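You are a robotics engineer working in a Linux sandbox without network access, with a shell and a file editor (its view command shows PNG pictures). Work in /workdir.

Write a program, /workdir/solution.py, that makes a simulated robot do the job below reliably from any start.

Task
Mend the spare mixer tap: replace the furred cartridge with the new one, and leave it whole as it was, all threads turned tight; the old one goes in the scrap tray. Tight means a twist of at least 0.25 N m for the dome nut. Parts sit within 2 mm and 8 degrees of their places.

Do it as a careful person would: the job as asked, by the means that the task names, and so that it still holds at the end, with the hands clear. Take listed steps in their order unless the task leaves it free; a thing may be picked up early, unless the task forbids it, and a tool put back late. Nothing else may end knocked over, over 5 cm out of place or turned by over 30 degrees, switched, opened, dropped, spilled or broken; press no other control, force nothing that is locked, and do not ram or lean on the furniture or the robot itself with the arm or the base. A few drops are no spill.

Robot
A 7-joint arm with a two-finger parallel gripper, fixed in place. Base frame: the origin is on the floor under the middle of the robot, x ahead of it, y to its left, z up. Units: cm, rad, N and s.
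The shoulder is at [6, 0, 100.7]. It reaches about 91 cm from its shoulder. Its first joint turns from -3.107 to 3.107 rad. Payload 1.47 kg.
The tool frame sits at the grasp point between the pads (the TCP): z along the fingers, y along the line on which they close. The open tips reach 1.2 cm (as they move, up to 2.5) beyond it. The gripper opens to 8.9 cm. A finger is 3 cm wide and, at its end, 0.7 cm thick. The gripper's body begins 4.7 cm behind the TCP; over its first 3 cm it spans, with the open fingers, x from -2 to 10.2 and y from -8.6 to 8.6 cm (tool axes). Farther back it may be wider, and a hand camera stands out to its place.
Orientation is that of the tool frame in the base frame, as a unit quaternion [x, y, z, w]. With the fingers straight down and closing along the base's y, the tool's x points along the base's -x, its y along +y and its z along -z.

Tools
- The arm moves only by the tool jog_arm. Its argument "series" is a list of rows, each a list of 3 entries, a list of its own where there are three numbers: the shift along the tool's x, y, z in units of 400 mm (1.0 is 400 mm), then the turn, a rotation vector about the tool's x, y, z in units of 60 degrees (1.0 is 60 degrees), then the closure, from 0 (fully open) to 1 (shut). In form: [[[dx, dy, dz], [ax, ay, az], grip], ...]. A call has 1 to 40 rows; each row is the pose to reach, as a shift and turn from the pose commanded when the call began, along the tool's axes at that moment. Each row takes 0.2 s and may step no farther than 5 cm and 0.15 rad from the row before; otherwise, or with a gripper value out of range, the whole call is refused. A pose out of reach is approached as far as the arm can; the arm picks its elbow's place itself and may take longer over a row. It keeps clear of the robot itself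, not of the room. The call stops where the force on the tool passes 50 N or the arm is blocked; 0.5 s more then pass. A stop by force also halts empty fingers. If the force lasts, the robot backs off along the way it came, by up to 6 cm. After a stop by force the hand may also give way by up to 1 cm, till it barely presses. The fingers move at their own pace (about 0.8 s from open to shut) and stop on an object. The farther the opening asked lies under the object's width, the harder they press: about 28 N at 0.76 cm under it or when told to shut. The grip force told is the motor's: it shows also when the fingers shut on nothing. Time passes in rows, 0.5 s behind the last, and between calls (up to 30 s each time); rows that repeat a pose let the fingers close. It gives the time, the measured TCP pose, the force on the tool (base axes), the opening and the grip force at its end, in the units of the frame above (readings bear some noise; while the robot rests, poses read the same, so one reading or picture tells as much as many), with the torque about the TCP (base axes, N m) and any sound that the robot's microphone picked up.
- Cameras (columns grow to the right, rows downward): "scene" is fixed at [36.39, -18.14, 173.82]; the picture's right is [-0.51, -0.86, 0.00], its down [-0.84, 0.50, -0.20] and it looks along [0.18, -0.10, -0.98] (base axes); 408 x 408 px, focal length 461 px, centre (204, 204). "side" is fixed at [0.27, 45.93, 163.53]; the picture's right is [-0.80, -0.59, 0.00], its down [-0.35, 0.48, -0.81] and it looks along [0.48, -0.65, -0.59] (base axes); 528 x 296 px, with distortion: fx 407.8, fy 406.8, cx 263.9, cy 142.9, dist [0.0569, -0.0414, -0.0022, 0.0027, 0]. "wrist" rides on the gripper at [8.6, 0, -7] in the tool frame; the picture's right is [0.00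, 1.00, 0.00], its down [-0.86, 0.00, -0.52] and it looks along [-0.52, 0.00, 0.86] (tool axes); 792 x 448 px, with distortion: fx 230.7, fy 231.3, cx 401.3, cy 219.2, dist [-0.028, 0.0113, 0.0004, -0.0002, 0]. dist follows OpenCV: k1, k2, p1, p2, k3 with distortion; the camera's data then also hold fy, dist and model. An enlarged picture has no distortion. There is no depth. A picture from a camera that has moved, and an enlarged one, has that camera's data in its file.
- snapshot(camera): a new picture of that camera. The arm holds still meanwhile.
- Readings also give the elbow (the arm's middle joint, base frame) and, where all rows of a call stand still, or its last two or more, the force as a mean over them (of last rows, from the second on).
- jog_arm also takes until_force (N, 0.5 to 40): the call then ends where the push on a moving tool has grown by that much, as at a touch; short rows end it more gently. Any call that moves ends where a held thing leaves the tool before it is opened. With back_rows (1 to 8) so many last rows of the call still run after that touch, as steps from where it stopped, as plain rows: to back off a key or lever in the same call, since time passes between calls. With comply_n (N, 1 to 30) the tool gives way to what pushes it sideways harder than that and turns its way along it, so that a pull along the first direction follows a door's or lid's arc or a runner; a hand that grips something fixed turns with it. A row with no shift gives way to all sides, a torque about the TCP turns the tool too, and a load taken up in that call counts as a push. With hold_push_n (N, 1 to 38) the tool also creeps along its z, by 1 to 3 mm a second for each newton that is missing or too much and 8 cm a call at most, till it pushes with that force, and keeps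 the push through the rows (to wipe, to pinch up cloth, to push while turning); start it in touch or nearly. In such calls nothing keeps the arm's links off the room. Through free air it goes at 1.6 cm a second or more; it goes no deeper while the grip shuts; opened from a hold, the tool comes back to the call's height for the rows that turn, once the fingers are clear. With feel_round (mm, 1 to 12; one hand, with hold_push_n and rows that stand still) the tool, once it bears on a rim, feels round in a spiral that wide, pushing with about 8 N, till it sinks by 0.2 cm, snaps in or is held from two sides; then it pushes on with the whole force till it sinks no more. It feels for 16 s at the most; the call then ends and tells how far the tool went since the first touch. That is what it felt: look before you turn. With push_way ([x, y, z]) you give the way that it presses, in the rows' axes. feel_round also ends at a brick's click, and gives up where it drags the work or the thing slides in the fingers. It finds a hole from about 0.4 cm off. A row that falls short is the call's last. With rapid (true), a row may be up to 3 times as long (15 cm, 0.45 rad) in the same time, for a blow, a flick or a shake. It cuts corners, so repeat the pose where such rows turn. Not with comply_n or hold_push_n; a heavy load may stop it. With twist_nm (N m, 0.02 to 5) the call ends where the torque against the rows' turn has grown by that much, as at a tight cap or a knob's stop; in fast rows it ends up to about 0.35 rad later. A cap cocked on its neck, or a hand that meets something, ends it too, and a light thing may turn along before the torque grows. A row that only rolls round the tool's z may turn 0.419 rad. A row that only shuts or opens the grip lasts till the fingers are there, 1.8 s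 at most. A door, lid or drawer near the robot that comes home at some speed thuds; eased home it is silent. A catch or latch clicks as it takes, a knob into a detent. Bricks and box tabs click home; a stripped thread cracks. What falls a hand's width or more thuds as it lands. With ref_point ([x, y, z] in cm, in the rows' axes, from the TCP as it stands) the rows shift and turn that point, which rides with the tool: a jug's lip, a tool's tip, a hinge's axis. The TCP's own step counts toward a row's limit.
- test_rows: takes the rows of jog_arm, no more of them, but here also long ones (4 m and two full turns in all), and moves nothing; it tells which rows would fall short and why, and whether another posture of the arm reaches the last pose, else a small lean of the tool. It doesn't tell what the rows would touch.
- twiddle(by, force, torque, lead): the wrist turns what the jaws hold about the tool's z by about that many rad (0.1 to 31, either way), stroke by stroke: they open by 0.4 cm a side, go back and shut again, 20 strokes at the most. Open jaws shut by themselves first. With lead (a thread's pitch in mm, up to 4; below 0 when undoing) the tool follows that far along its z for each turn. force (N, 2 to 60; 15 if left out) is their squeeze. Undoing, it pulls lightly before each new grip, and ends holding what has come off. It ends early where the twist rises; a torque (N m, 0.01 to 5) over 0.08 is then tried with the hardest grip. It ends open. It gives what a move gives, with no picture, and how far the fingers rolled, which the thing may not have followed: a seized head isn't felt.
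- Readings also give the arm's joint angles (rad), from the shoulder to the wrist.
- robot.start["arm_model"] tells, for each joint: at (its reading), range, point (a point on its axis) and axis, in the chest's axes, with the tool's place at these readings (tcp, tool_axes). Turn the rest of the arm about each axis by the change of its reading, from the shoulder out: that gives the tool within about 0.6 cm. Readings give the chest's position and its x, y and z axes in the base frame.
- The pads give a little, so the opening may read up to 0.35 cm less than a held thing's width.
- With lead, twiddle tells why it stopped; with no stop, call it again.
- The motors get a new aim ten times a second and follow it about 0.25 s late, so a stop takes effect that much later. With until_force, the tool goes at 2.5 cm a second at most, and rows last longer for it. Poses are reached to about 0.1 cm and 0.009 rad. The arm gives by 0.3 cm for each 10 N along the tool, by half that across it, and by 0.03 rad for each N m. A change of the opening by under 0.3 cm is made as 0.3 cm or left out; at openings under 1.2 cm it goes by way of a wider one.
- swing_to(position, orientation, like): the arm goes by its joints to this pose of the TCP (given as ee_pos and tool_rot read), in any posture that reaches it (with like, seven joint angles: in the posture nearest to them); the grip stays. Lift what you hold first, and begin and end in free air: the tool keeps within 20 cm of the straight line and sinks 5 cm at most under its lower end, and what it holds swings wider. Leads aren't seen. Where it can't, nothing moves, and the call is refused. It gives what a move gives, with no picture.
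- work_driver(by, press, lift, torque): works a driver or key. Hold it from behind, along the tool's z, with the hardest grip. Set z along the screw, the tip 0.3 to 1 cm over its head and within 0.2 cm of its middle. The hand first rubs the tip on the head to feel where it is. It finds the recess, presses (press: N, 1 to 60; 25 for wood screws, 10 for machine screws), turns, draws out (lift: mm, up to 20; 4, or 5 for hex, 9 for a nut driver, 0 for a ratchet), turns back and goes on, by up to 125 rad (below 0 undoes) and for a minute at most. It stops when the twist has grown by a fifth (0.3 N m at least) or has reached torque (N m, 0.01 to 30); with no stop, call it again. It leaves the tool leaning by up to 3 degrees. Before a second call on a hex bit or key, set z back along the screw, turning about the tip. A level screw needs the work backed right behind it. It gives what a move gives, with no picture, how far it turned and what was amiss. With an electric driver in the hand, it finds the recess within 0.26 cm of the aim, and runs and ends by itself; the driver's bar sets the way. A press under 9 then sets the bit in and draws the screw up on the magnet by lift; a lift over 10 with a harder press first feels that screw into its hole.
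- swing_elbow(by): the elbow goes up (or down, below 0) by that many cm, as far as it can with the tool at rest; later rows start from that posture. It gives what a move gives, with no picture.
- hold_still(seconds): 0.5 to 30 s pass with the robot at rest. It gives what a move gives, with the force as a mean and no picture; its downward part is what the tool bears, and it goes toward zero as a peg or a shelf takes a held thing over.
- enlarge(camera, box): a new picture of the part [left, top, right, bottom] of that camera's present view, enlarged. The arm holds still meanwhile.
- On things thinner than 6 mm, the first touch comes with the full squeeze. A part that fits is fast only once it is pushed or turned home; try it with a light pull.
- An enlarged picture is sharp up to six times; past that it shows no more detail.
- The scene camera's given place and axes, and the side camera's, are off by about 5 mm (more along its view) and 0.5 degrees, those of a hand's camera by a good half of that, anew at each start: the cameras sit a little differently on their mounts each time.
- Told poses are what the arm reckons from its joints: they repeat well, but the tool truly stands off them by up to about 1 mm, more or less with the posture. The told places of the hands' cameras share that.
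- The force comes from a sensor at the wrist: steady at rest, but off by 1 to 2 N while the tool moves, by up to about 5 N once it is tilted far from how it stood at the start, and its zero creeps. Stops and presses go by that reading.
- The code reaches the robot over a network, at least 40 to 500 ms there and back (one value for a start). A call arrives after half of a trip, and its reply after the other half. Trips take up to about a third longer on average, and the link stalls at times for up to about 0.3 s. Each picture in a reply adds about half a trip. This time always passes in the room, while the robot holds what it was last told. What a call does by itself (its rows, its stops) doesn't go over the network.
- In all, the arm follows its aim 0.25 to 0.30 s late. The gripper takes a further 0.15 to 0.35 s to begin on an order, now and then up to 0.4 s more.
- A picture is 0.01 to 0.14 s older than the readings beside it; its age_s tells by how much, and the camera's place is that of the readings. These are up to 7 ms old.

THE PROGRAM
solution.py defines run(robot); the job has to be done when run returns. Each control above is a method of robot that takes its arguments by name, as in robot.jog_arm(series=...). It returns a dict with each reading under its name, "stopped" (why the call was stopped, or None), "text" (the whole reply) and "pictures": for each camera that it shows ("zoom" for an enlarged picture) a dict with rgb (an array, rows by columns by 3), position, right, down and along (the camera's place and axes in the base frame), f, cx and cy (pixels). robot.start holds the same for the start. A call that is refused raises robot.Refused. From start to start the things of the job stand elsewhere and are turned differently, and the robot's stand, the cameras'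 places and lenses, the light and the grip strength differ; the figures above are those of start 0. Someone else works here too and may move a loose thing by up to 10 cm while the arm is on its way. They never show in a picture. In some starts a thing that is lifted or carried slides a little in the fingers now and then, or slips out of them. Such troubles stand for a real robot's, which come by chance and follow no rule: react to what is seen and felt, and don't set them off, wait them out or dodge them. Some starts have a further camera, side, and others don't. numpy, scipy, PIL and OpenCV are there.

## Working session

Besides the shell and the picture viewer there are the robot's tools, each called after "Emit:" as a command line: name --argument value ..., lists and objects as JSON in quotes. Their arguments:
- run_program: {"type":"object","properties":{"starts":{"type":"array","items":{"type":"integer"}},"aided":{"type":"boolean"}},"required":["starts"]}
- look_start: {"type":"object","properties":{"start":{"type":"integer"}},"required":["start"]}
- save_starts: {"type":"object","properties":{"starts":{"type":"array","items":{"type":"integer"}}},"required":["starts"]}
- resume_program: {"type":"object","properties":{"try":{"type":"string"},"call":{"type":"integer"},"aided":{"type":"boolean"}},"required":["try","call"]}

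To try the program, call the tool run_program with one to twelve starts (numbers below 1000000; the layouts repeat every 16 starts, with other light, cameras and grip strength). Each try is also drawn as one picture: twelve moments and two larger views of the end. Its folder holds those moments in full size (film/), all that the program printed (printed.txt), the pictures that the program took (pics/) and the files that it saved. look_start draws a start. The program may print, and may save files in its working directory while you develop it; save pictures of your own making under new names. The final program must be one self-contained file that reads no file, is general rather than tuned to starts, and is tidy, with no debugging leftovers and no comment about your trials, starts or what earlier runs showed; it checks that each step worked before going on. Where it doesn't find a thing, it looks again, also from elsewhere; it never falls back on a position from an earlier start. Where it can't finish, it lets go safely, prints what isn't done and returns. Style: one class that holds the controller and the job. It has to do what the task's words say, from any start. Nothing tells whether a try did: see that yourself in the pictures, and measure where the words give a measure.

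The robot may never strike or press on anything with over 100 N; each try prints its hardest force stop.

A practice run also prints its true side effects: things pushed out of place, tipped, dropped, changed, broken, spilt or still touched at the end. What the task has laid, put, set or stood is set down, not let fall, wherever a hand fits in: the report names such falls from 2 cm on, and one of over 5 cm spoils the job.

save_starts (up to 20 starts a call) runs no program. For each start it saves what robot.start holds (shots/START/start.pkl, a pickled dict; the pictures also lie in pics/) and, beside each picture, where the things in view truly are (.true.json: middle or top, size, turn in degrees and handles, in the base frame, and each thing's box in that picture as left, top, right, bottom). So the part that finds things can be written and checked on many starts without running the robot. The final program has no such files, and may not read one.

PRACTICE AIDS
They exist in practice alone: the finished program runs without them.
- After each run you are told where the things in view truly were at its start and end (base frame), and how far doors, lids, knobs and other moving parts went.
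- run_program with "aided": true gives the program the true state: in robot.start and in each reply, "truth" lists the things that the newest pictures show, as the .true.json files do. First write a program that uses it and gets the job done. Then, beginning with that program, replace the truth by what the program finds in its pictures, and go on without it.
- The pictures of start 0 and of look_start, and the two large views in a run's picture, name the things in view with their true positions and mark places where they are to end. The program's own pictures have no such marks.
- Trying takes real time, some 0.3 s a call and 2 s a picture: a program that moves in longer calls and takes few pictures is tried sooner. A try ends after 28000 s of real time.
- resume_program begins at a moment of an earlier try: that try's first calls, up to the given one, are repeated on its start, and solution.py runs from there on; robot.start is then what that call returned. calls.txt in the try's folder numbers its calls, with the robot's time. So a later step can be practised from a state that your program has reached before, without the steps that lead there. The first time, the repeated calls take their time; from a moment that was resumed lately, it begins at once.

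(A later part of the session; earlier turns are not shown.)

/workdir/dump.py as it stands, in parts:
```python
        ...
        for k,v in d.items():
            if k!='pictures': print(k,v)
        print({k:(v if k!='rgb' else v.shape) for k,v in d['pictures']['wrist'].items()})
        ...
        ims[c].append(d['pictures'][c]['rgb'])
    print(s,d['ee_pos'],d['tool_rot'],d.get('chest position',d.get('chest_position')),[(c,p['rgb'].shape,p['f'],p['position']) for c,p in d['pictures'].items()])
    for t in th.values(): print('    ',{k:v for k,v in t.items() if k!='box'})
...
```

View /workdir/pics/all_wrist.png

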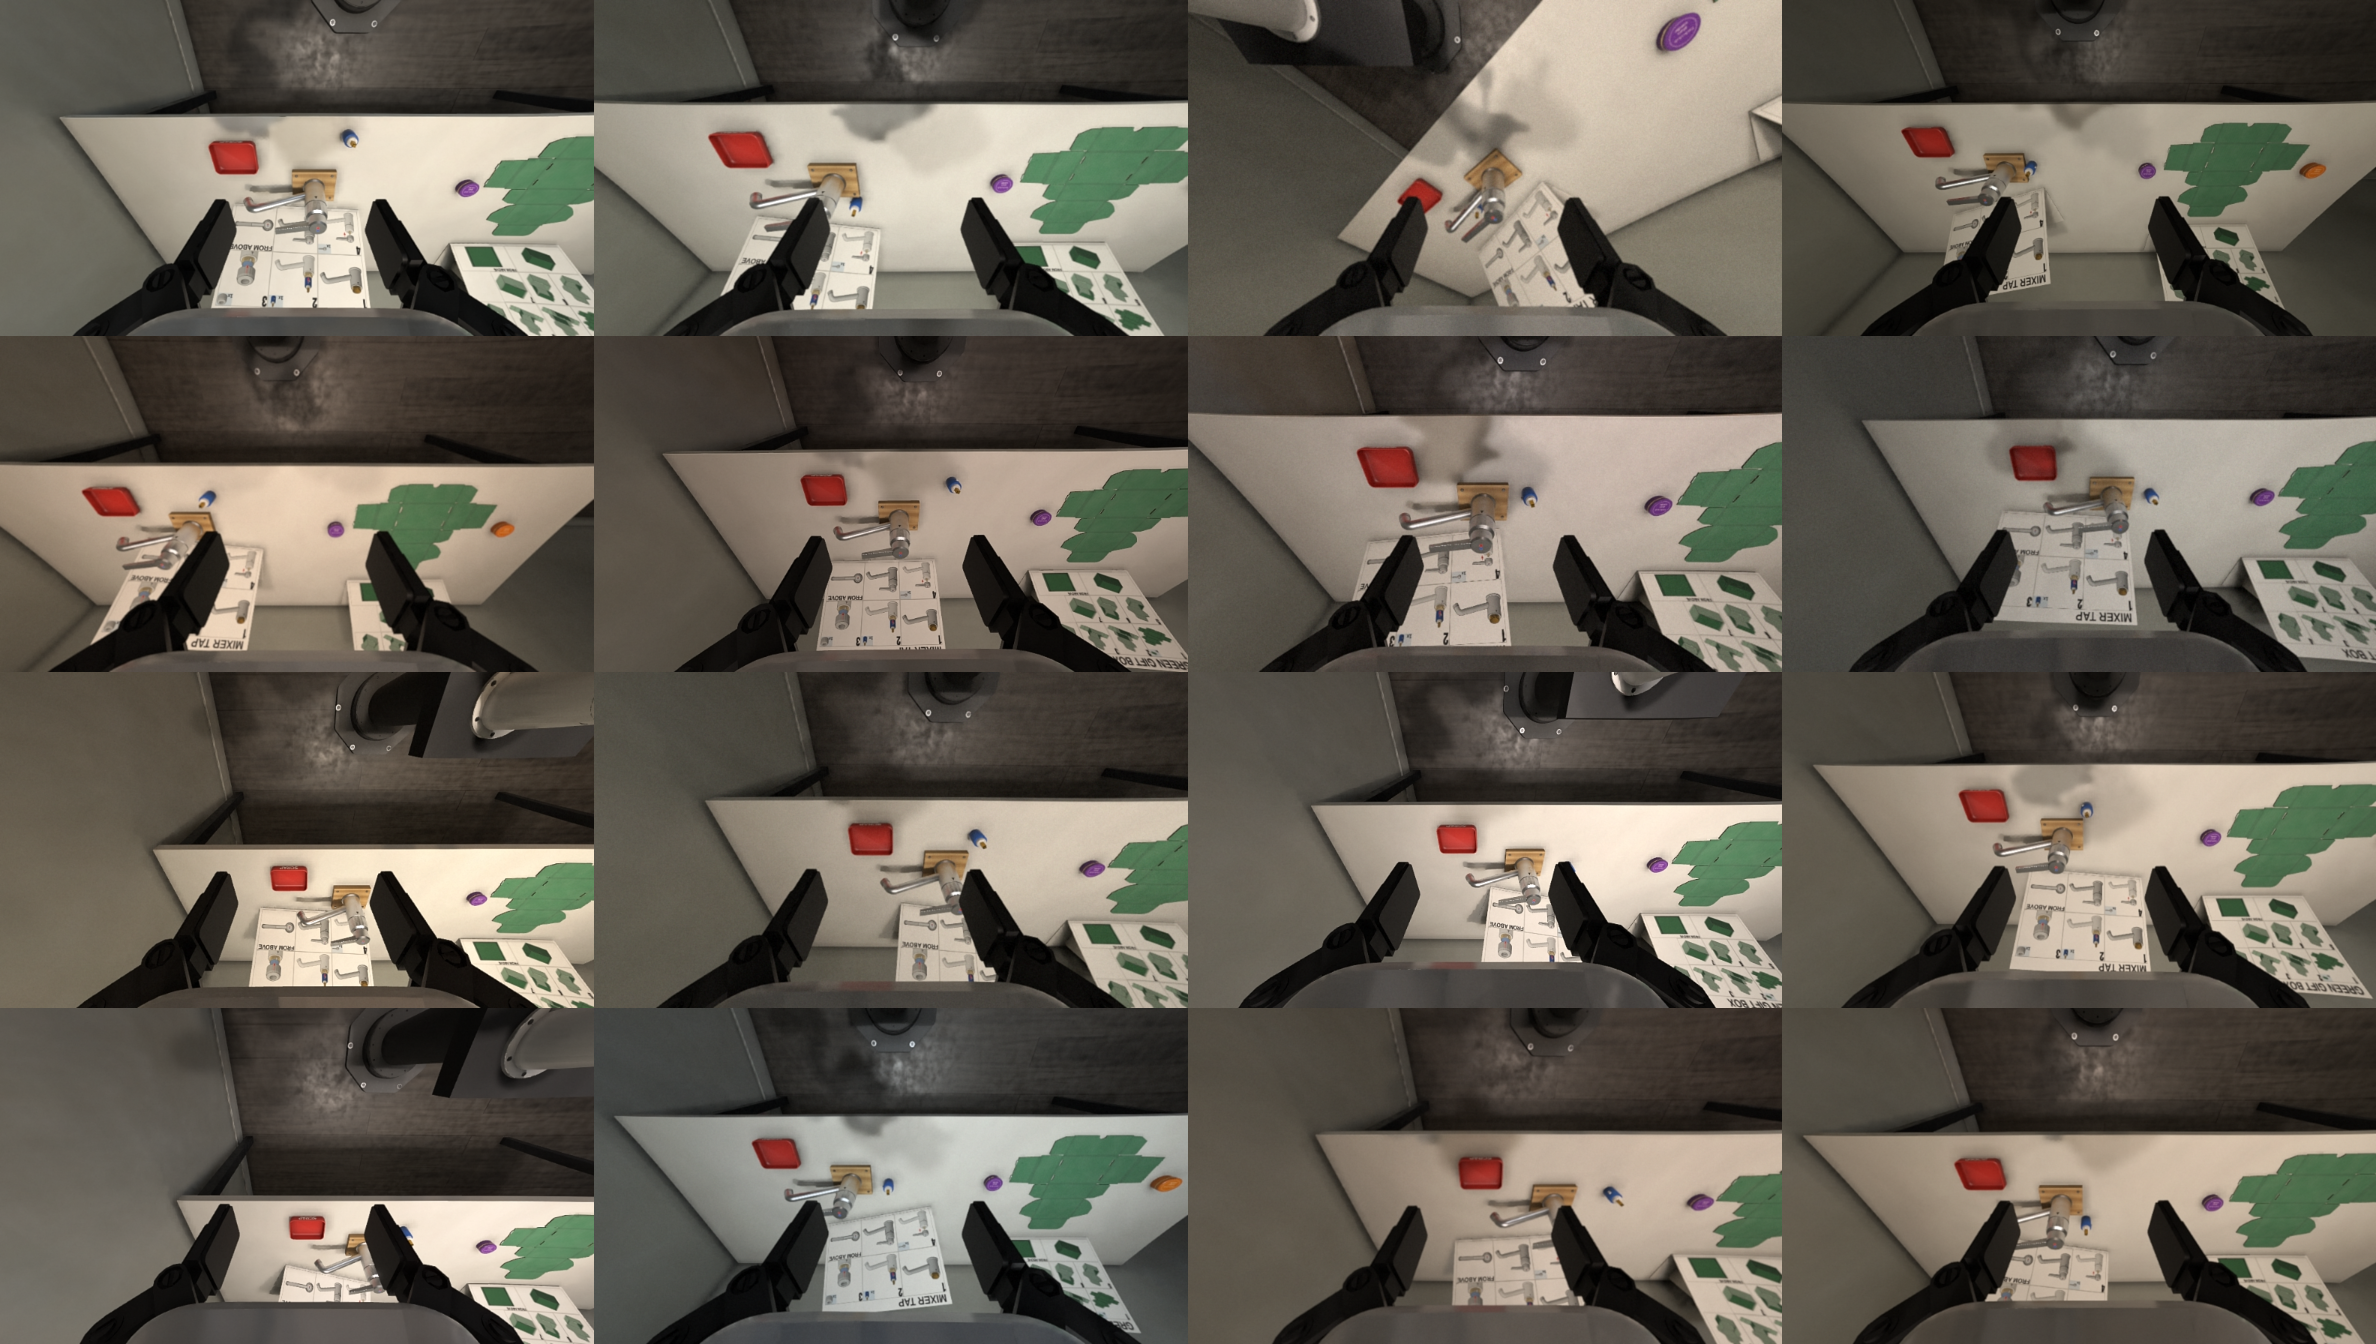

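View /workdir/pics/all_scene.png

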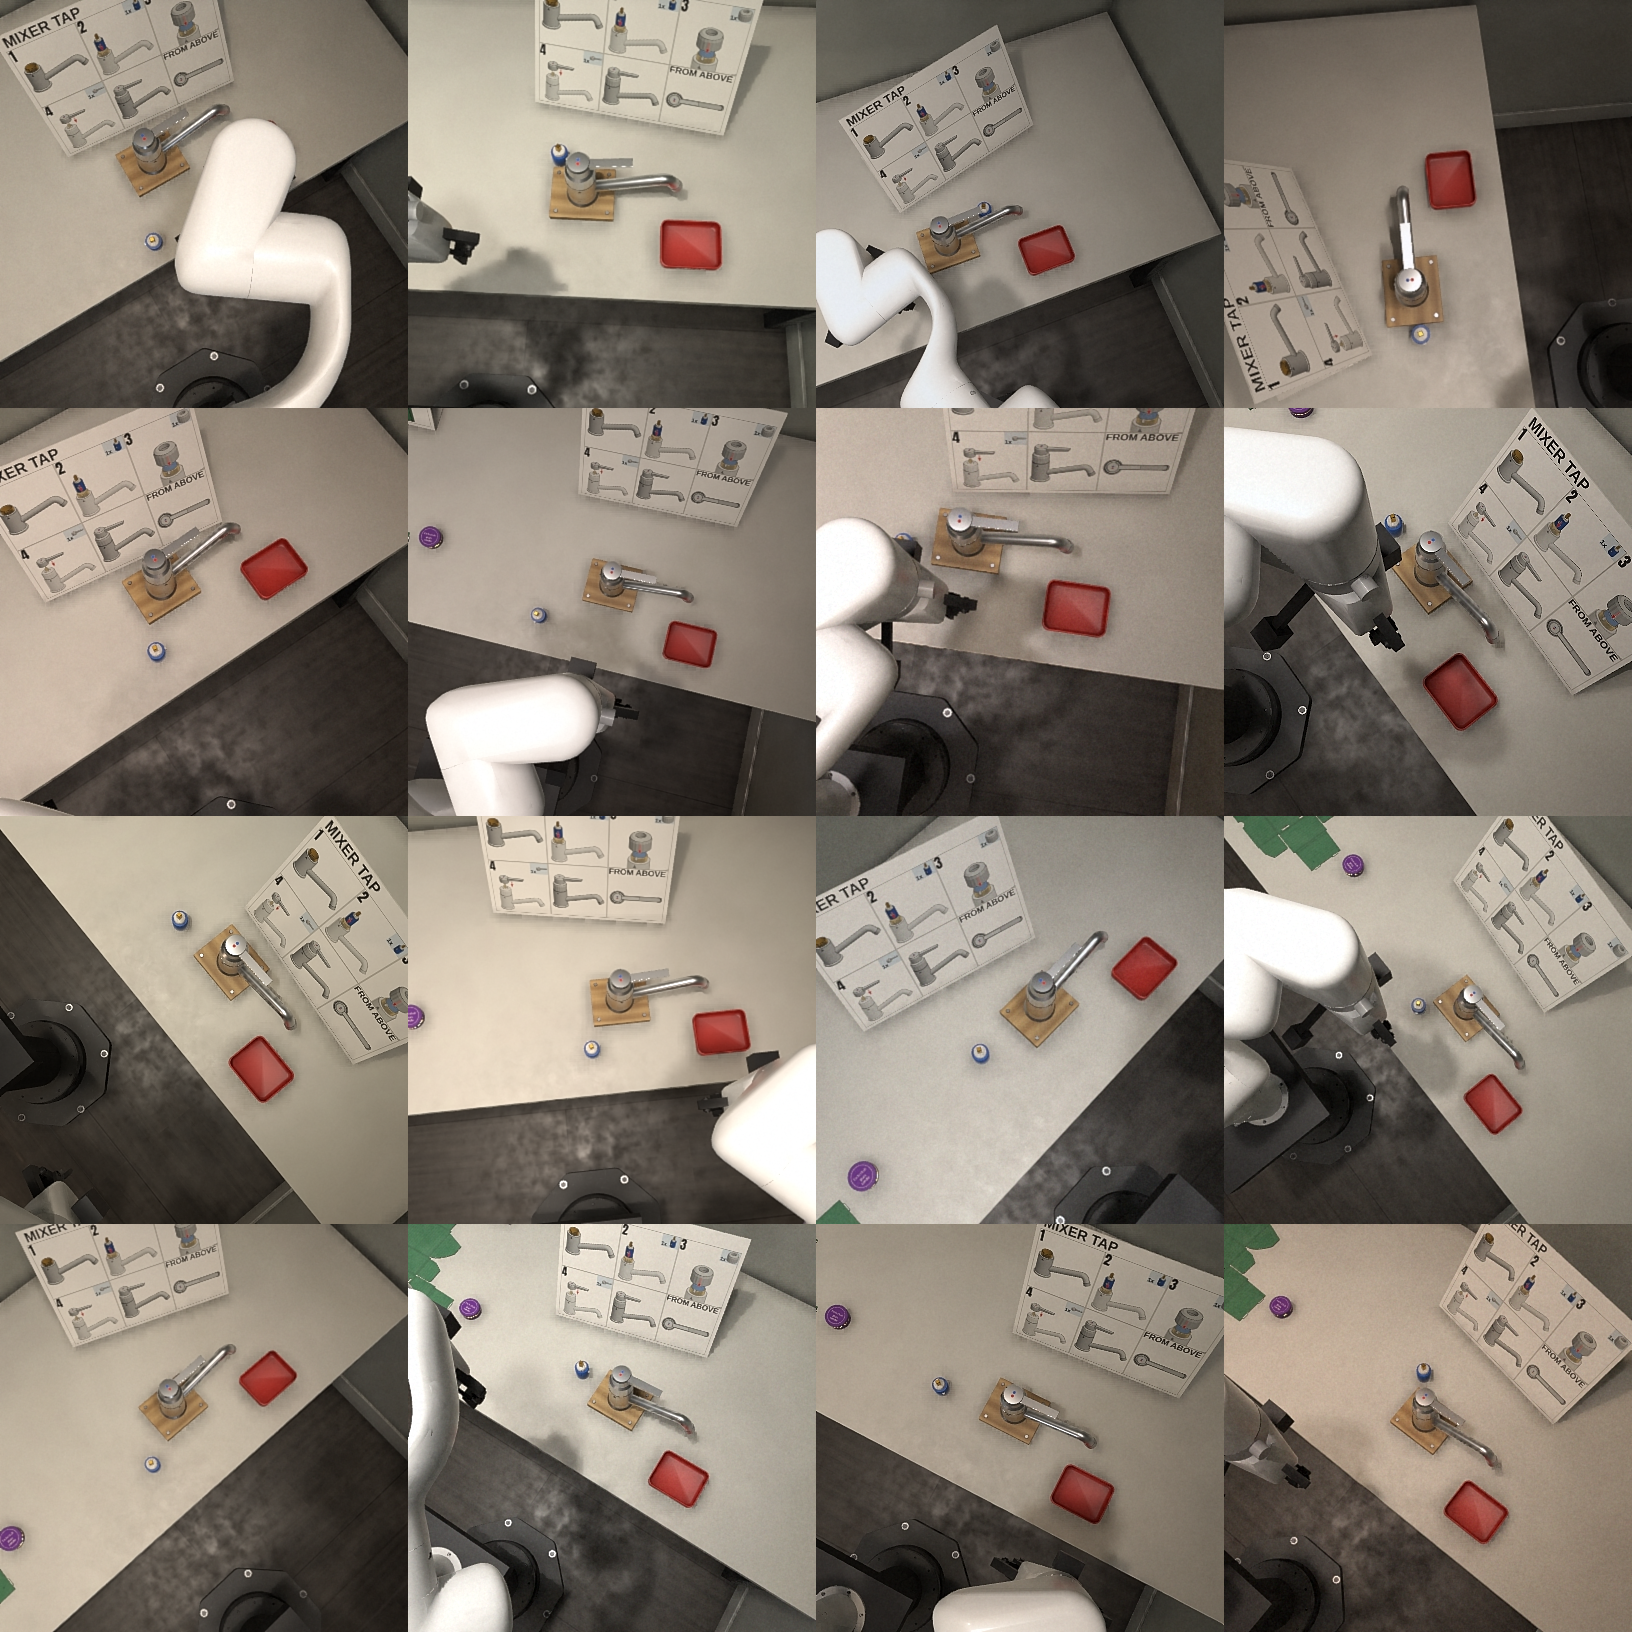

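View /workdir/pics/all_side.png

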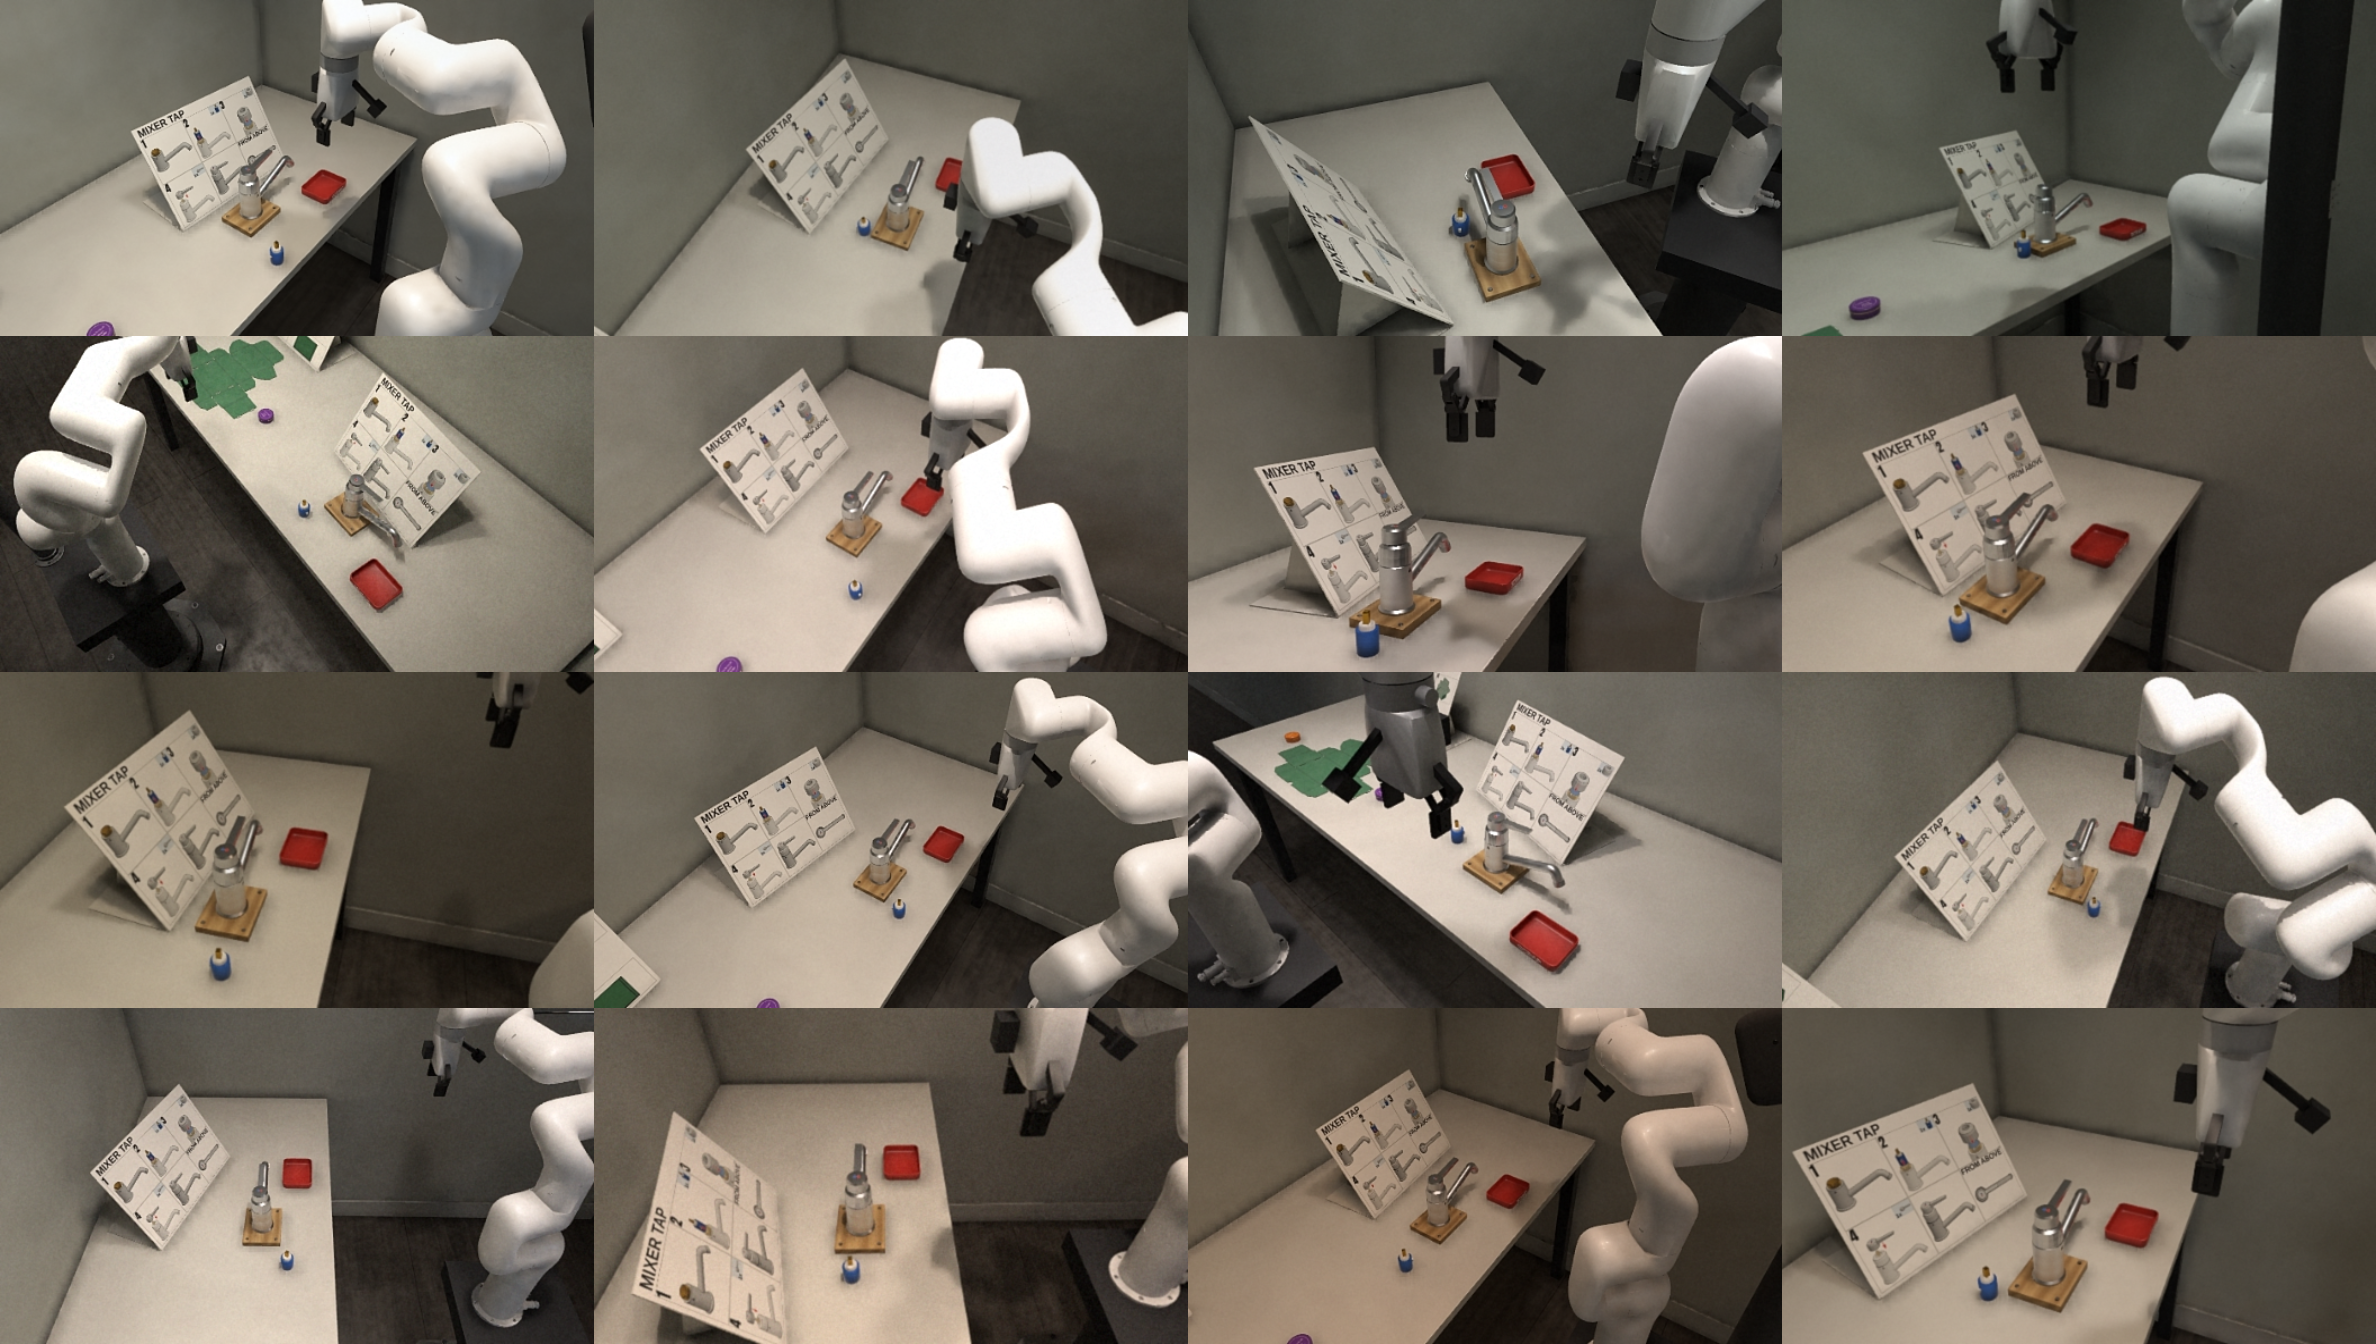

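```bash
cd /workdir; cat > base.py <<'E'
import numpy as np, cv2, pickle
from scipy.spatial.transform import Rotation as Rot

def down(yaw, tilt=0.0):
    """tool pointing down; camera on the side opposite to heading yaw"""
    return Rot.from_euler('z', yaw) * Rot.from_quat([0,1,0,0]) * Rot.from_euler('y', tilt)

class B:
    def __init__(s, robot):
        s.r=robot; s.last=robot.start; s.sync(); s.g=float(np.clip(1-s.last['grip_width']/8.9,0,1)); s.n=0
        if s.last['finger_force']>5: s.g=1.0
        s.truth={}
        s.note(robot.start)
    def note(s,o):
        for t in o.get('truth',[]) or []: s.truth[t['name']]=t
    def sync(s):
        s.p=np.array(s.last['ee_pos'],float); s.R=Rot.from_quat(s.last['tool_rot'])
    def show(s,tag,o):
        print('##',tag, '|', o['text'].replace('\n',' | ').split('| elbow')[0], '| STOP:',o['stopped'], '|', {k:v for k,v in o.items() if k not in ('text','pictures','stopped','time_s','ee_pos','tool_rot','ft_force','ft_torque','grip_width','finger_force','joint angles','elbow','chest position','chest axes','truth')})
    def rows(s,poses,tag='',**kw):
        ser=[]
        for p,R,g in poses:
            ser.append([list(map(float,s.R.inv().apply(p-s.p)/40)),list(map(float,(s.R.inv()*R).as_rotvec()/np.radians(60))),float(g)])
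        o=s.r.jog_arm(series=ser,**kw); s.last=o; s.note(o)
        s.p,s.R,s.g=poses[-1]
        s.show(tag,o)
        if o['stopped'] or 'hold_push_n' in kw or 'comply_n' in kw: s.sync()
        return o
    def move(s,p=None,R=None,g=None,step=3.0,astep=0.14,hold=0,tag='move',**kw):
        p=s.p if p is None else np.array(p,float); R=s.R if R is None else R; g=s.g if g is None else g
        rv=(s.R.inv()*R).as_rotvec(); p0,R0=s.p,s.R
        n=max(1,int(np.ceil(max(np.linalg.norm(p-p0)/step,np.linalg.norm(rv)/astep))))
        ps=[(p0+(p-p0)*i/n,R0*Rot.from_rotvec(rv*i/n),g) for i in range(1,n+1)]+[(p,R,g)]*hold
        for i in range(0,len(ps),40):
            o=s.rows(ps[i:i+40],tag,**kw)
            if o['stopped']: break
        return o
    def grip(s,w):
        return s.move(g=float(np.clip(1-w/8.9,0,1)),hold=2,tag='grip')
    def save(s,name,o,cam):
        pic=o['pictures'][cam]
        cv2.imwrite(name+'.png',pic['rgb'][...,::-1]); s.note(o)
        pickle.dump(dict(pic=pic,ee_pos=s.last['ee_pos'],tool_rot=s.last['tool_rot'],truth=dict(s.truth)),open(name+'.pkl','wb'))
        return pic
    def snap(s,name,cam='wrist'):
        return s.save(name,s.r.snapshot(camera=cam),cam)
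    def zoom(s,name,box,cam='wrist'):
        return s.save(name,s.r.enlarge(camera=cam,box=[int(b) for b in box]),'zoom')
    def zoom_at(s,name,pic,P,half,cam='wrist'):
        u,v=proj(pic,P)[0]; d=(np.array(P)-pic['position'])@pic['along']; h=max(half*pic['f']/d,12)
        H,W=pic['rgb'].shape[:2]
        return s.zoom(name,[max(0,u-h),max(0,v-h),min(W,u+h),min(H,v+h)],cam)

def proj(pic,P):
    P=np.atleast_2d(np.array(P,float))-pic['position']
    c=np.stack([P@pic['right'],P@pic['down'],P@pic['along']],1)
    K=np.array([[pic['f'],0,pic['cx']],[0,pic.get('fy',pic['f']),pic['cy']],[0,0,1]])
    return cv2.projectPoints(c,np.zeros(3),np.zeros(3),K,np.array(pic.get('dist',np.zeros(5)),float))[0].reshape(-1,2)
E
cat > e1.py <<'E'
def run(robot):
    b=B(robot); print(b.truth)
    T=np.array([68.5,-23.5,86.]); C=np.array([52.5,-14.9,77.4])
    o=b.move([70,-22,108],down(0,-0.8))
    print(o['text'], o['pictures'].keys())
    pic=b.snap('card')
    z=b.zoom('cardz',[250,30,550,300]); print({k:(v if k!='rgb' else v.shape) for k,v in z.items()})
    for i in range(2):
        for j in range(3):
            b.zoom(f'cardz{i}{j}',[260+j*90,60+i*100,380+j*90,180+i*100])
    b.move([60,-23.5,100],down(0,-0.6))
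    pic=b.snap('tap1'); z=b.zoom_at('tap1z',pic,T,7);print({k:(v if k!='rgb' else v.shape) for k,v in z.items()})
    b.move([68.5,-23.5,97],down(0))
    pic=b.snap('tap2'); z=b.zoom_at('tap2z',pic,T,7)
    b.move([52.5,-14.9,97],down(0))
    b.move([52.5,-14.9,85],down(0))
    for k,y in enumerate([0,1.57,-1.57]):
        b.move(R=down(y),astep=0.3)
        pic=b.snap(f'c{k}'); z=b.zoom_at(f'c{k}z',pic,C,4.5)
    b.move([52.5,-14.9,100],down(0))
E
cat base.py e1.py > solution.py; python3 -c "
from base import *
print(down(0,-0.8).as_matrix())"
```

```text
[[-0.69670671  0.          0.71735609]
 [ 0.          1.          0.        ]
 [-0.71735609  0.         -0.69670671]]
```

```bash
cd /workdir; sed -i 's/o=b.move(\[70,-22,108\],down(0,-0.8))/o=b.move([68,-22,106],down(0,-0.45))/' e1.py; cat base.py e1.py > solution.py
```

```text
(no output)
```

Emit:
run_program --starts '[0]' --aided true

```text
start 0: the program ran to its end; ended at 20 s after 27 calls; force stops 0; side effects: none; picture: runs/002_start0/film.png
truly, at the start (base frame, cm): new cartridge middle [52.5, -14.9, 77.4], turned 164.0 degrees; dome nut middle [68.5, -23.5, 86.1], turned -90.0 degrees; tap lever middle [68.5, -27.2, 89.9], turned -90.0 degrees; mixer scrap top [58.5, -45.5, 74.4], turned -90.0 degrees; scrap tray middle [58.5, -45.5, 75.2], turned -90.0 degrees
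truly, at the end (base frame, cm): new cartridge middle [52.5, -14.9, 77.4], turned 164.0 degrees; dome nut middle [68.5, -23.5, 86.1], turned -90.0 degrees; tap lever middle [68.5, -27.2, 89.9], turned -90.0 degrees; mixer scrap top [58.5, -45.5, 74.4], turned -90.0 degrees; scrap tray middle [58.5, -45.5, 75.2], turned -90.0 degrees; leaflet middle [87.3, -29.3, 87.3], turned -94.0 degrees
] | ft_force: [-0.4, -0.5, -0.3] | ft_torque: [0.08, -0.06, -0.01] | grip_width: 8.88 | finger_force: 0.0 | joint angles: [-0.356, 0.775, -0.007, 0.911, 0.005, 1.457, 2.782]  | STOP: None | {"joints allow a turn about the tool's z of": [0.349, -6.109]}
## move | time_s: 9.1 | ee_pos: [52.49, -14.89, 97.02] | tool_rot: [0.001, 1.0, 0.0, 0.001] | ft_force: [0.0, -0.2, 0.2] | ft_torque: [0.03, -0.01, 0.0] | grip_width: 8.88 | finger_force: 0.1 | joint angles: [-0.351, 0.059, 0.042, 1.962, -0.002, 1.121, 2.836]  | STOP: None | {"joints allow a turn about the tool's z of": [0.175, -5.76]}
## move | time_s: 10.4 | ee_pos: [52.51, -14.92, 85.05] | tool_rot: [0.002, 1.0, 0.001, 0.0] | ft_force: [-0.1, -0.3, 0.3] | ft_torque: [0.04, -0.04, 0.01] | grip_width: 8.88 | finger_force: 0.0 | joint angles: [-0.337, 0.216, 0.028, 2.131, -0.007, 0.796, 2.84]  | STOP: None | {"joints allow a turn about the tool's z of": [0.175, -6.283]}
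## move | time_s: 11.2 | ee_pos: [52.48, -14.9, 85.01] | tool_rot: [0.002, 1.0, 0.001, 0.0] | ft_force: [0.1, 0.0, 0.2] | mean force: [0.16, -0.01, 0.16] | ft_torque: [-0.01, 0.02, 0.0] | grip_width: 8.88 | finger_force: 0.2 | joint angles: [-0.337, 0.215, 0.028, 2.133, -0.007, 0.794, 2.84]  | STOP: None | {'mean force': [0.16, -0.01, 0.16], "joints allow a turn about the tool's z of": [0.175, -6.283]}
## move | time_s: 13.1 | ee_pos: [52.49, -14.9, 85.03] | tool_rot: [0.708, -0.706, 0.0, 0.001] | ft_force: [0.2, 0.4, 0.0] | ft_torque: [-0.06, 0.01, 0.0] | grip_width: 8.88 | finger_force: 0.1 | joint angles: [-0.466, 0.218, 0.162, 2.133, -0.051, 0.796, 1.293]  | STOP: None | {"joints allow a turn about the tool's z of": [1.745, -5.061]}
## move | time_s: 16.8 | ee_pos: [52.53, -14.81, 85.04] | tool_rot: [0.51, 0.86, 0.002, -0.001] | ft_force: [0.1, -0.4, 0.2] | ft_torque: [0.05, 0.01, 0.0] | grip_width: 8.88 | finger_force: 0.0 | joint angles: [0.866, 1.618, -1.829, 2.014, 1.504, 1.827, 3.061]  | STOP: None | {'out of reach, approached as far as the arm can': 'row 10 (row 10: joint 7 at its end (1 is at the shoulder); short by 0.0 cm and 0.209 rad)', "joints allow a turn about the tool's z of": [0.0, -6.109]}
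## move | time_s: 20.0 | ee_pos: [52.49, -14.87, 99.99] | tool_rot: [-0.25, 0.968, 0.001, 0.0] | ft_force: [0.0, -0.4, 0.1] | ft_torque: [0.06, 0.0, 0.01] | grip_width: 8.88 | finger_force: 0.1 | joint angles: [0.798, 1.319, -2.009, 1.787, 1.21, 1.929, 1.525]  | STOP: None | {"joints allow a turn about the tool's z of": [1.571, -5.236]}
```

```bash
cd /workdir; ls runs/ runs/002_start0 runs/002_start0/*/; head -c 4000 runs/002_start0/printed.txt; cat runs/002_start0/calls.txt
```

```text
runs/:
002_start0

runs/002_start0:
c0.pkl
c0.png
c0z.pkl
c0z.png
c1.pkl
c1.png
c1z.pkl
c1z.png
c2.pkl
c2.png
c2z.pkl
c2z.png
calls.txt
card.pkl
card.png
cardz.pkl
cardz.png
cardz00.pkl
cardz00.png
cardz01.pkl
cardz01.png
cardz02.pkl
cardz02.png
cardz10.pkl
cardz10.png
cardz11.pkl
cardz11.png
cardz12.pkl
cardz12.png
film
film.png
pics
printed.txt
solution.py
tap1.pkl
tap1.png
tap1z.pkl
tap1z.png
tap2.pkl
tap2.png
tap2z.pkl
tap2z.png

runs/002_start0/film/:
00_0s.png
01_0s.png
02_7s.png
03_7s.png
04_7s.png
05_13s.png
06_13s.png
07_20s.png
08_20s.png
09_20s.png
10_20s.png
11_20s.png

runs/002_start0/pics/:
000_scene.json
000_scene.png
000_side.json
000_side.png
000_wrist.json
000_wrist.png
002_wrist.json
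002_wrist.png
003_zoom.json
003_zoom.png
004_zoom.json
004_zoom.png
005_zoom.json
005_zoom.png
006_zoom.json
006_zoom.png
007_zoom.json
007_zoom.png
008_zoom.json
008_zoom.png
009_zoom.json
009_zoom.png
011_wrist.json
011_wrist.png
012_zoom.json
012_zoom.png
015_wrist.json
015_wrist.png
016_zoom.json
016_zoom.png
020_wrist.json
020_wrist.png
021_zoom.json
021_zoom.png
024_wrist.json
024_wrist.png
025_zoom.json
025_zoom.png
027_wrist.json
027_wrist.png
028_zoom.json
028_zoom.png
{'new cartridge': {'name': 'new cartridge', 'centre': [52.5, -14.9, 77.4], 'size': [3.5, 3.8, 6.8], 'yaw': 164.0, 'tilt': 0, 'foot_top_z': [74.0, 80.8]}, 'dome nut': {'name': 'dome nut', 'centre': [68.5, -23.5, 86.1], 'size': [5.6, 5.6, 3.5], 'yaw': -90.0, 'tilt': 0, 'foot_top_z': [84.4, 87.9]}, 'tap lever': {'name': 'tap lever', 'centre': [68.5, -27.2, 89.9], 'size': [11.8, 4.4, 3.6], 'yaw': -90.0, 'tilt': 0, 'foot_top_z': [88.1, 91.7]}, 'mixer scrap': {'name': 'mixer scrap', 'top': [58.5, -45.5, 74.4], 'size': [11.4, 9.0], 'yaw': -90.0}, 'scrap tray': {'name': 'scrap tray', 'centre': [58.5, -45.5, 75.2], 'size': [12.0, 9.6, 2.5], 'yaw': -90.0, 'tilt': 0, 'foot_top_z': [74.0, 76.5]}}
## move | time_s: 2.4 | ee_pos: [68.02, -22.02, 106.04] | tool_rot: [0.0, 0.975, 0.001, 0.221] | ft_force: [0.1, -0.5, 0.3] | ft_torque: [0.09, 0.02, 0.02] | grip_width: 8.88 | finger_force: 0.0 | joint angles: [-0.438, 0.309, 0.061, 1.531, 0.185, 0.895, 2.67]  | STOP: None | {"joints allow a turn about the tool's z of": [0.349, -6.283]}
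time_s: 2.4
ee_pos: [68.02, -22.02, 106.04]
tool_rot: [0.0, 0.975, 0.001, 0.221]
ft_force: [0.1, -0.5, 0.3]
ft_torque: [0.09, 0.02, 0.02]
grip_width: 8.88
finger_force: 0.0
joint angles: [-0.438, 0.309, 0.061, 1.531, 0.185, 0.895, 2.67]
elbow: [18.72, -5.61, 127.0]
joints allow a turn about the tool's z of: [0.349, -6.283]
chest position: [0.02, -0.0, 100.69]
chest axes: [[1.0, 0.0, 0.0], [0.0, 1.0, 0.0], [0.0, 0.0, 1.0]] dict_keys([])
{'position': array([ 57.25, -22.  , 108.66]), 'right': array([-0.0017,  1.    ,  0.0028]), 'down': array([ 0.5503, -0.0014,  0.835 ]), 'along': array([ 0.835 ,  0.003 , -0.5503]), 'f': 376.7, 'cx': 398.0, 'cy': 313.8, 'age_s': 0.114, 'rgb': (447, 792, 3)}
## move | time_s: 4.6 | ee_pos: [59.96, -23.51, 100.0] | tool_rot: [-0.001, 0.955, 0.001, 0.298] | ft_force: [0.3, 0.0, -0.1] | ft_torque: [0.05, 0.03, 0.0] | grip_width: 8.88 | finger_force: 0.0 | joint angles: [-0.538, 0.063, 0.08, 2.08, 0.538, 0.508, 2.272]  | STOP: None | {"joints allow a turn about the tool's z of": [0.698, -5.236]}
{'position': array([ 48.93, -23.53, 100.96]), 'right': array([-0.0028,  1.    ,  0.0028]), 'down': array([ 0.4136, -0.0014,  0.9104]), 'along': array([ 0.9104,  0.0037, -0.4136]), 'f': 759.1, 'cx': 400.1, 'cy': 401.6, 'age_s': 0.098, 'rgb': (447, 792, 3)}
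## move | time_s: 6.8 | ee_pos: [68.47, -23.51, 97.03] | tool_rot: [0.002, 1.0, 0.0, -0.001] | ft_force: [-0.4, -0.5, -0.3] | ft_torque: [0.08, -0.06, -0.01] | grip_width: 8.88 | finger_force: 0.0 | joint angles: [-0.356, 0.775, -0.007, 0.911, 0.005, 1.457, 2.782]  | STOP: None | {"joints allow a turn about the tool's z of": [0.349, -6.109]}
## move | time_s: 9.1 | ee_pos: [52.49, -14.89, 97.02] | tool_rot: [0.001, 1.0, 0.0, 0.001] | ft_force: [0.0, -0.2, 0.2] | ft_torque: [0.03, -0.01, 0.0] | grip_width: 8.88 | finger_force: 0.1 | joint angles: [-0.351, 0.059, 0.042, 1.962, -0.002, 1.121, 2.836]  | STOP: None | {"joints allow a turn about the tool's z of": [0.175, -5.76]}
## move | time_s: 10.4 | ee_pos: [52.51, -14.92, 85.05] | tool_rot: [0.002, 1.0, 0.001, 0.0] | ft_force: [-0.1, -0.3, 0.3] | ft_torque: [0.04, -0.04, 0.01] | grip_width: 8.88 | finger_force: 0.0 | joint angles: [-0.337, 0.216, 0.028, 2.131, -0.007, 0.796, 2.84]  | STOP: None | {"joints allow a turn about the tool's z of": [0.175, -6.283]}
## move | time_s: 11.2 | ee_pos: [52.48, -14.9, 85.01] | tool_rot: [0.002, 1.0, 0.001, 0.0] | ft_force: [0.1, 0.0, 0.2] | mean force: [0.16, -0.01, 0.16] | ft_torque: [-0.01, 0.02, 0.0] | grip_width: 8.88 | finger_force: 0.2 | joint angles: [-0.337, 0.215, 0.028, 2.133, -0.007, 0.794, 2.84]  | STOP: None | {'mean force': [0.16, -0.01, 0.16], "joints allow a turn about the tool's z of": [0.175, -6.283]}
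## move | time_s: 13.1 | ee_pos: [52.49, -14.9, 85.03] | tool_rot: [0.708, -0.706, 0.0, 0.001] | ft_force: [0.2, 0.4, 0.0] | ft_torque: [-0.06, 0.01, 0.0] | grip_width: 8.88 | finger_force: 0.1 | joint angles: [-0.466, 0.218, 0.162, 2.133, -0.051 2.4 s jog_arm
2 2.4 s snapshot
3 2.6 s enlarge
4 2.7 s enlarge
5 2.8 s enlarge
6 2.9 s enlarge
7 3.0 s enlarge
8 3.1 s enlarge
9 3.2 s enlarge
10 4.6 s jog_arm
11 4.7 s snapshot
12 4.8 s enlarge
13 6.8 s jog_arm
14 6.8 s snapshot
15 6.9 s enlarge
16 9.1 s jog_arm
17 10.4 s jog_arm
18 11.2 s jog_arm
19 11.2 s snapshot
20 11.3 s enlarge
21 13.1 s jog_arm
22 13.2 s snapshot
23 13.3 s enlarge
24 16.8 s jog_arm
25 16.9 s snapshot
26 16.9 s enlarge
27 20.0 s jog_arm
```

```bash
cd /workdir; cat > mont.py <<'E'
import sys,cv2,numpy as np
# usage: mont.py out cols scale flip files...
out,cols,sc,flip=sys.argv[1],int(sys.argv[2]),float(sys.argv[3]),int(sys.argv[4])
ims=[]
for f in sys.argv[5:]:
    i=cv2.imread(f)
    if flip&1: i=i[::-1,::-1].copy()
    if flip&2: w=i.shape[1]; i=i[:,w//2-224:w//2+224].copy()
    i=cv2.resize(i,None,fx=sc,fy=sc,interpolation=cv2.INTER_AREA if sc<1 else cv2.INTER_CUBIC)
    cv2.putText(i,'/'.join(f.split('/')[-2:])[:-4],(3,12),0,0.4,(0,255,255),1); ims.append(i)
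H=max(i.shape[0] for i in ims);W=max(i.shape[1] for i in ims)
rows=-(-len(ims)//cols); m=np.zeros((rows*H,cols*W,3),np.uint8)
for k,i in enumerate(ims): m[k//cols*H:k//cols*H+i.shape[0],k%cols*W:k%cols*W+i.shape[1]]=i
cv2.imwrite(out,m)
E
R=runs/002_start0; python3 mont.py pics/m.png 2 1 1 $R/card.png $R/cardz.png $R/tap1z.png $R/tap2z.png; python3 mont.py pics/m2.png 3 1 3 $R/c0z.png $R/c1z.png $R/c2z.png
```

```text
(no output)
```

View /workdir/pics/m.png

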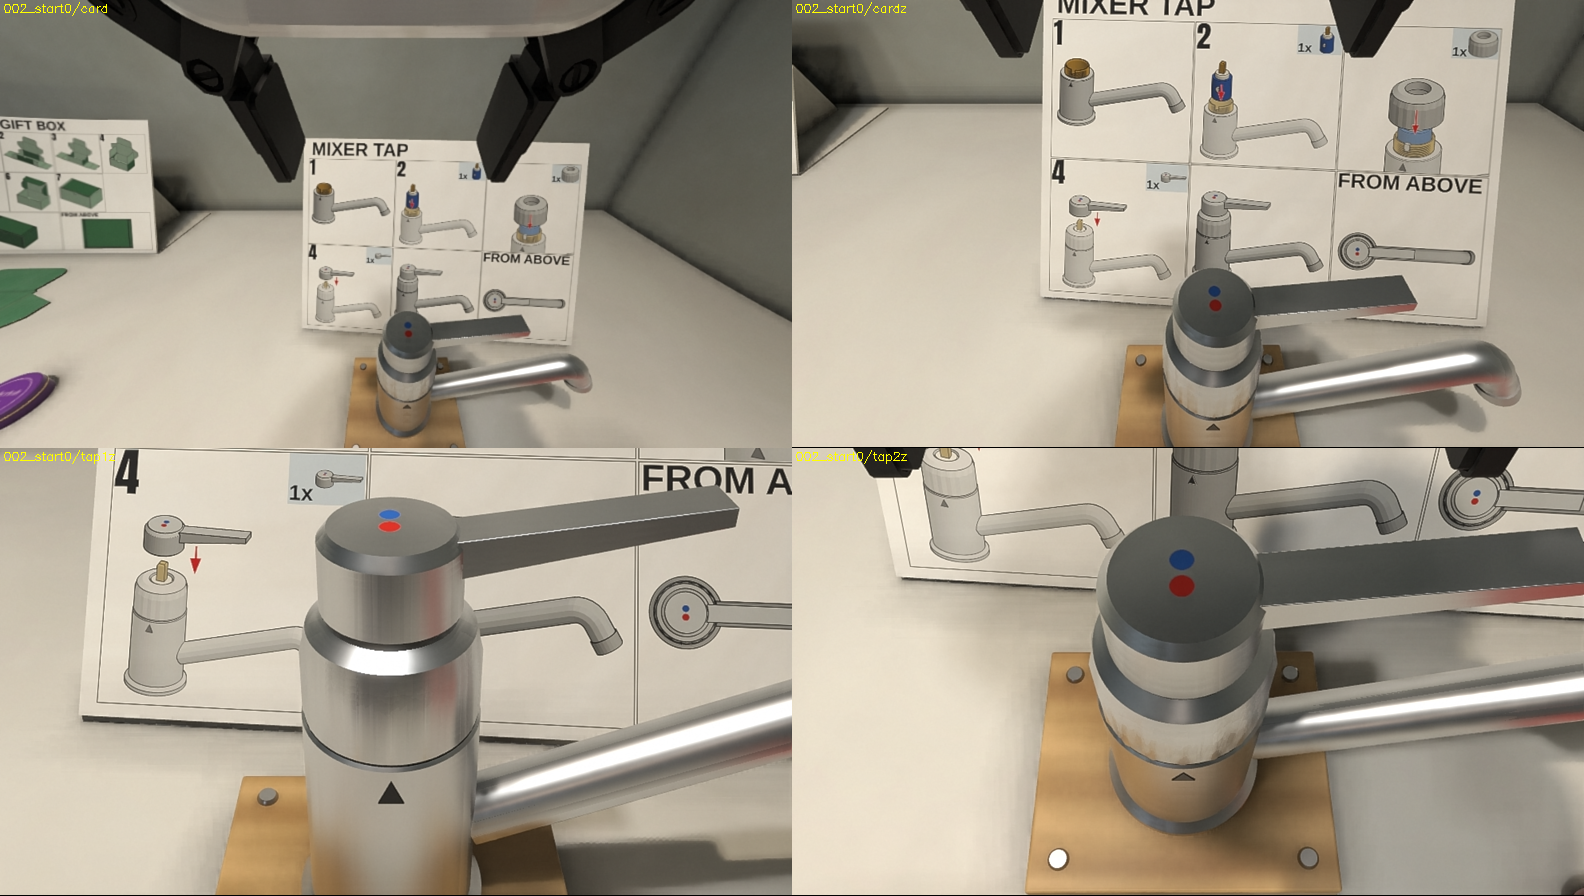

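View /workdir/pics/m2.png

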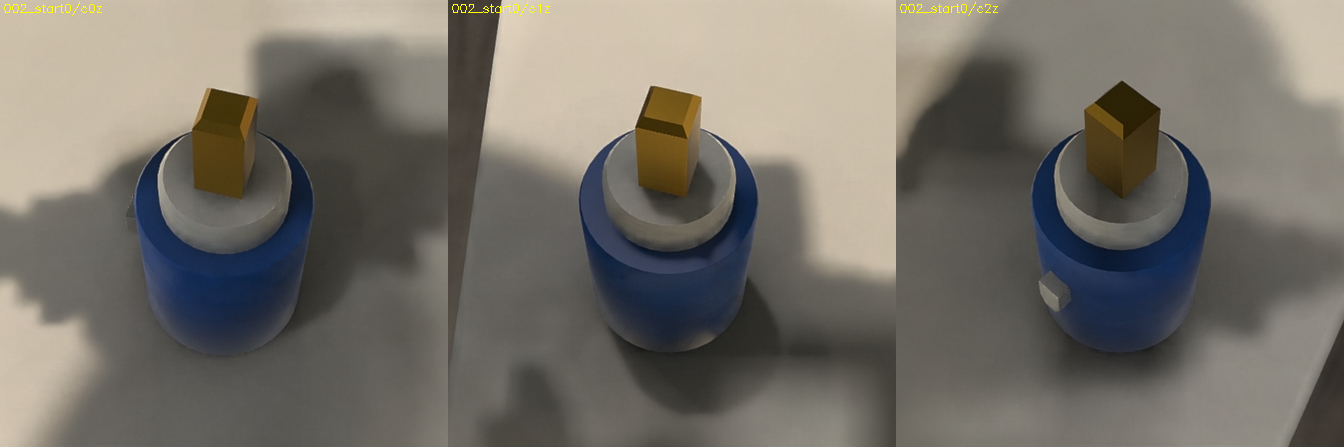

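```bash
cd /workdir; python3 - <<'E'
s=open('base.py').read()
a=s.index("    def show"); b=s.index("    def rows")
s=s[:a]+'''    def show(s,tag,o):
        R=Rot.from_quat(o['tool_rot']).as_matrix(); hd=np.degrees(np.arctan2(-R[1,0],-R[0,0]))
        ex={k:v for k,v in o.items() if k not in ('text','pictures','stopped','time_s','ee_pos','tool_rot','ft_force','ft_torque','grip_width','finger_force','joint angles','elbow','chest position','chest axes','truth',"joints allow a turn about the tool's z of")}
        print(f"{tag} t{o['time_s']} p{o['ee_pos']} h{hd:.1f} F{o['ft_force']} T{o['ft_torque']} w{o['grip_width']} f{o['finger_force']} q7 {o['joint angles'][6]}", o['stopped'] or '', ex or '')
    def tell(s,*names):
        o=s.r.snapshot(camera='side'); s.note(o); o=s.r.snapshot(camera='wrist'); s.note(o)
        for n,t in s.truth.items():
            if any(k in n for k in names): print('   TRUE',{k:v for k,v in t.items() if k!='box'})
'''+s[b:]
open('base.py','w').write(s)
E
cat > e2.py <<'E'
def run(robot):
    b=B(robot); H=np.pi/2
    X,Y=68.5,-23.5
    b.move([X,Y,98],down(H))
    for k,h in enumerate([1,2,3]):
        b.move(R=down(H*h),astep=0.3)
        pic=b.snap(f'l{k}'); b.zoom_at(f'l{k}z',pic,[X,Y,90],3.5)
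    b.move(R=down(H*2),astep=0.3); b.move(R=down(H),astep=0.3)
    b.grip(6.0)
    b.move([X,Y,90.8],until_force=8)
    b.grip(0)
    b.tell('lever')
    pic=b.snap('lg')
    for i in range(12):
        b.move(b.p+[0,0,0.25],hold=1,tag='pull')
    b.tell('lever','cart','nut')
    b.move(b.p+[0,0,3])
    pic=b.snap('lh')
    b.move([56,-28,b.p[2]])
    b.move([56,-28,78])
    b.move([56,-28,76],until_force=3,step=0.2)
    b.tell('lever')
    b.grip(6.5)
    b.move(b.p+[0,0,6])
    b.tell('lever')
    pic=b.snap('lp')
    b.move([56,-28,96]); b.move([X,Y,96])
    pic=b.snap('n'); b.zoom_at('nz',pic,[X,Y,88],4)
    b.grip(7.2)
    b.move([X,Y,87.0],until_force=8)
    b.tell('lever','cart','nut')
    o=robot.twiddle(by=-20,force=40,lead=-1.5); b.last=o; b.sync(); print(o['text'])
    b.tell('lever','cart','nut')
    b.snap('n2')
E
cat base.py e2.py > solution.py
```

```text
(no output)
```

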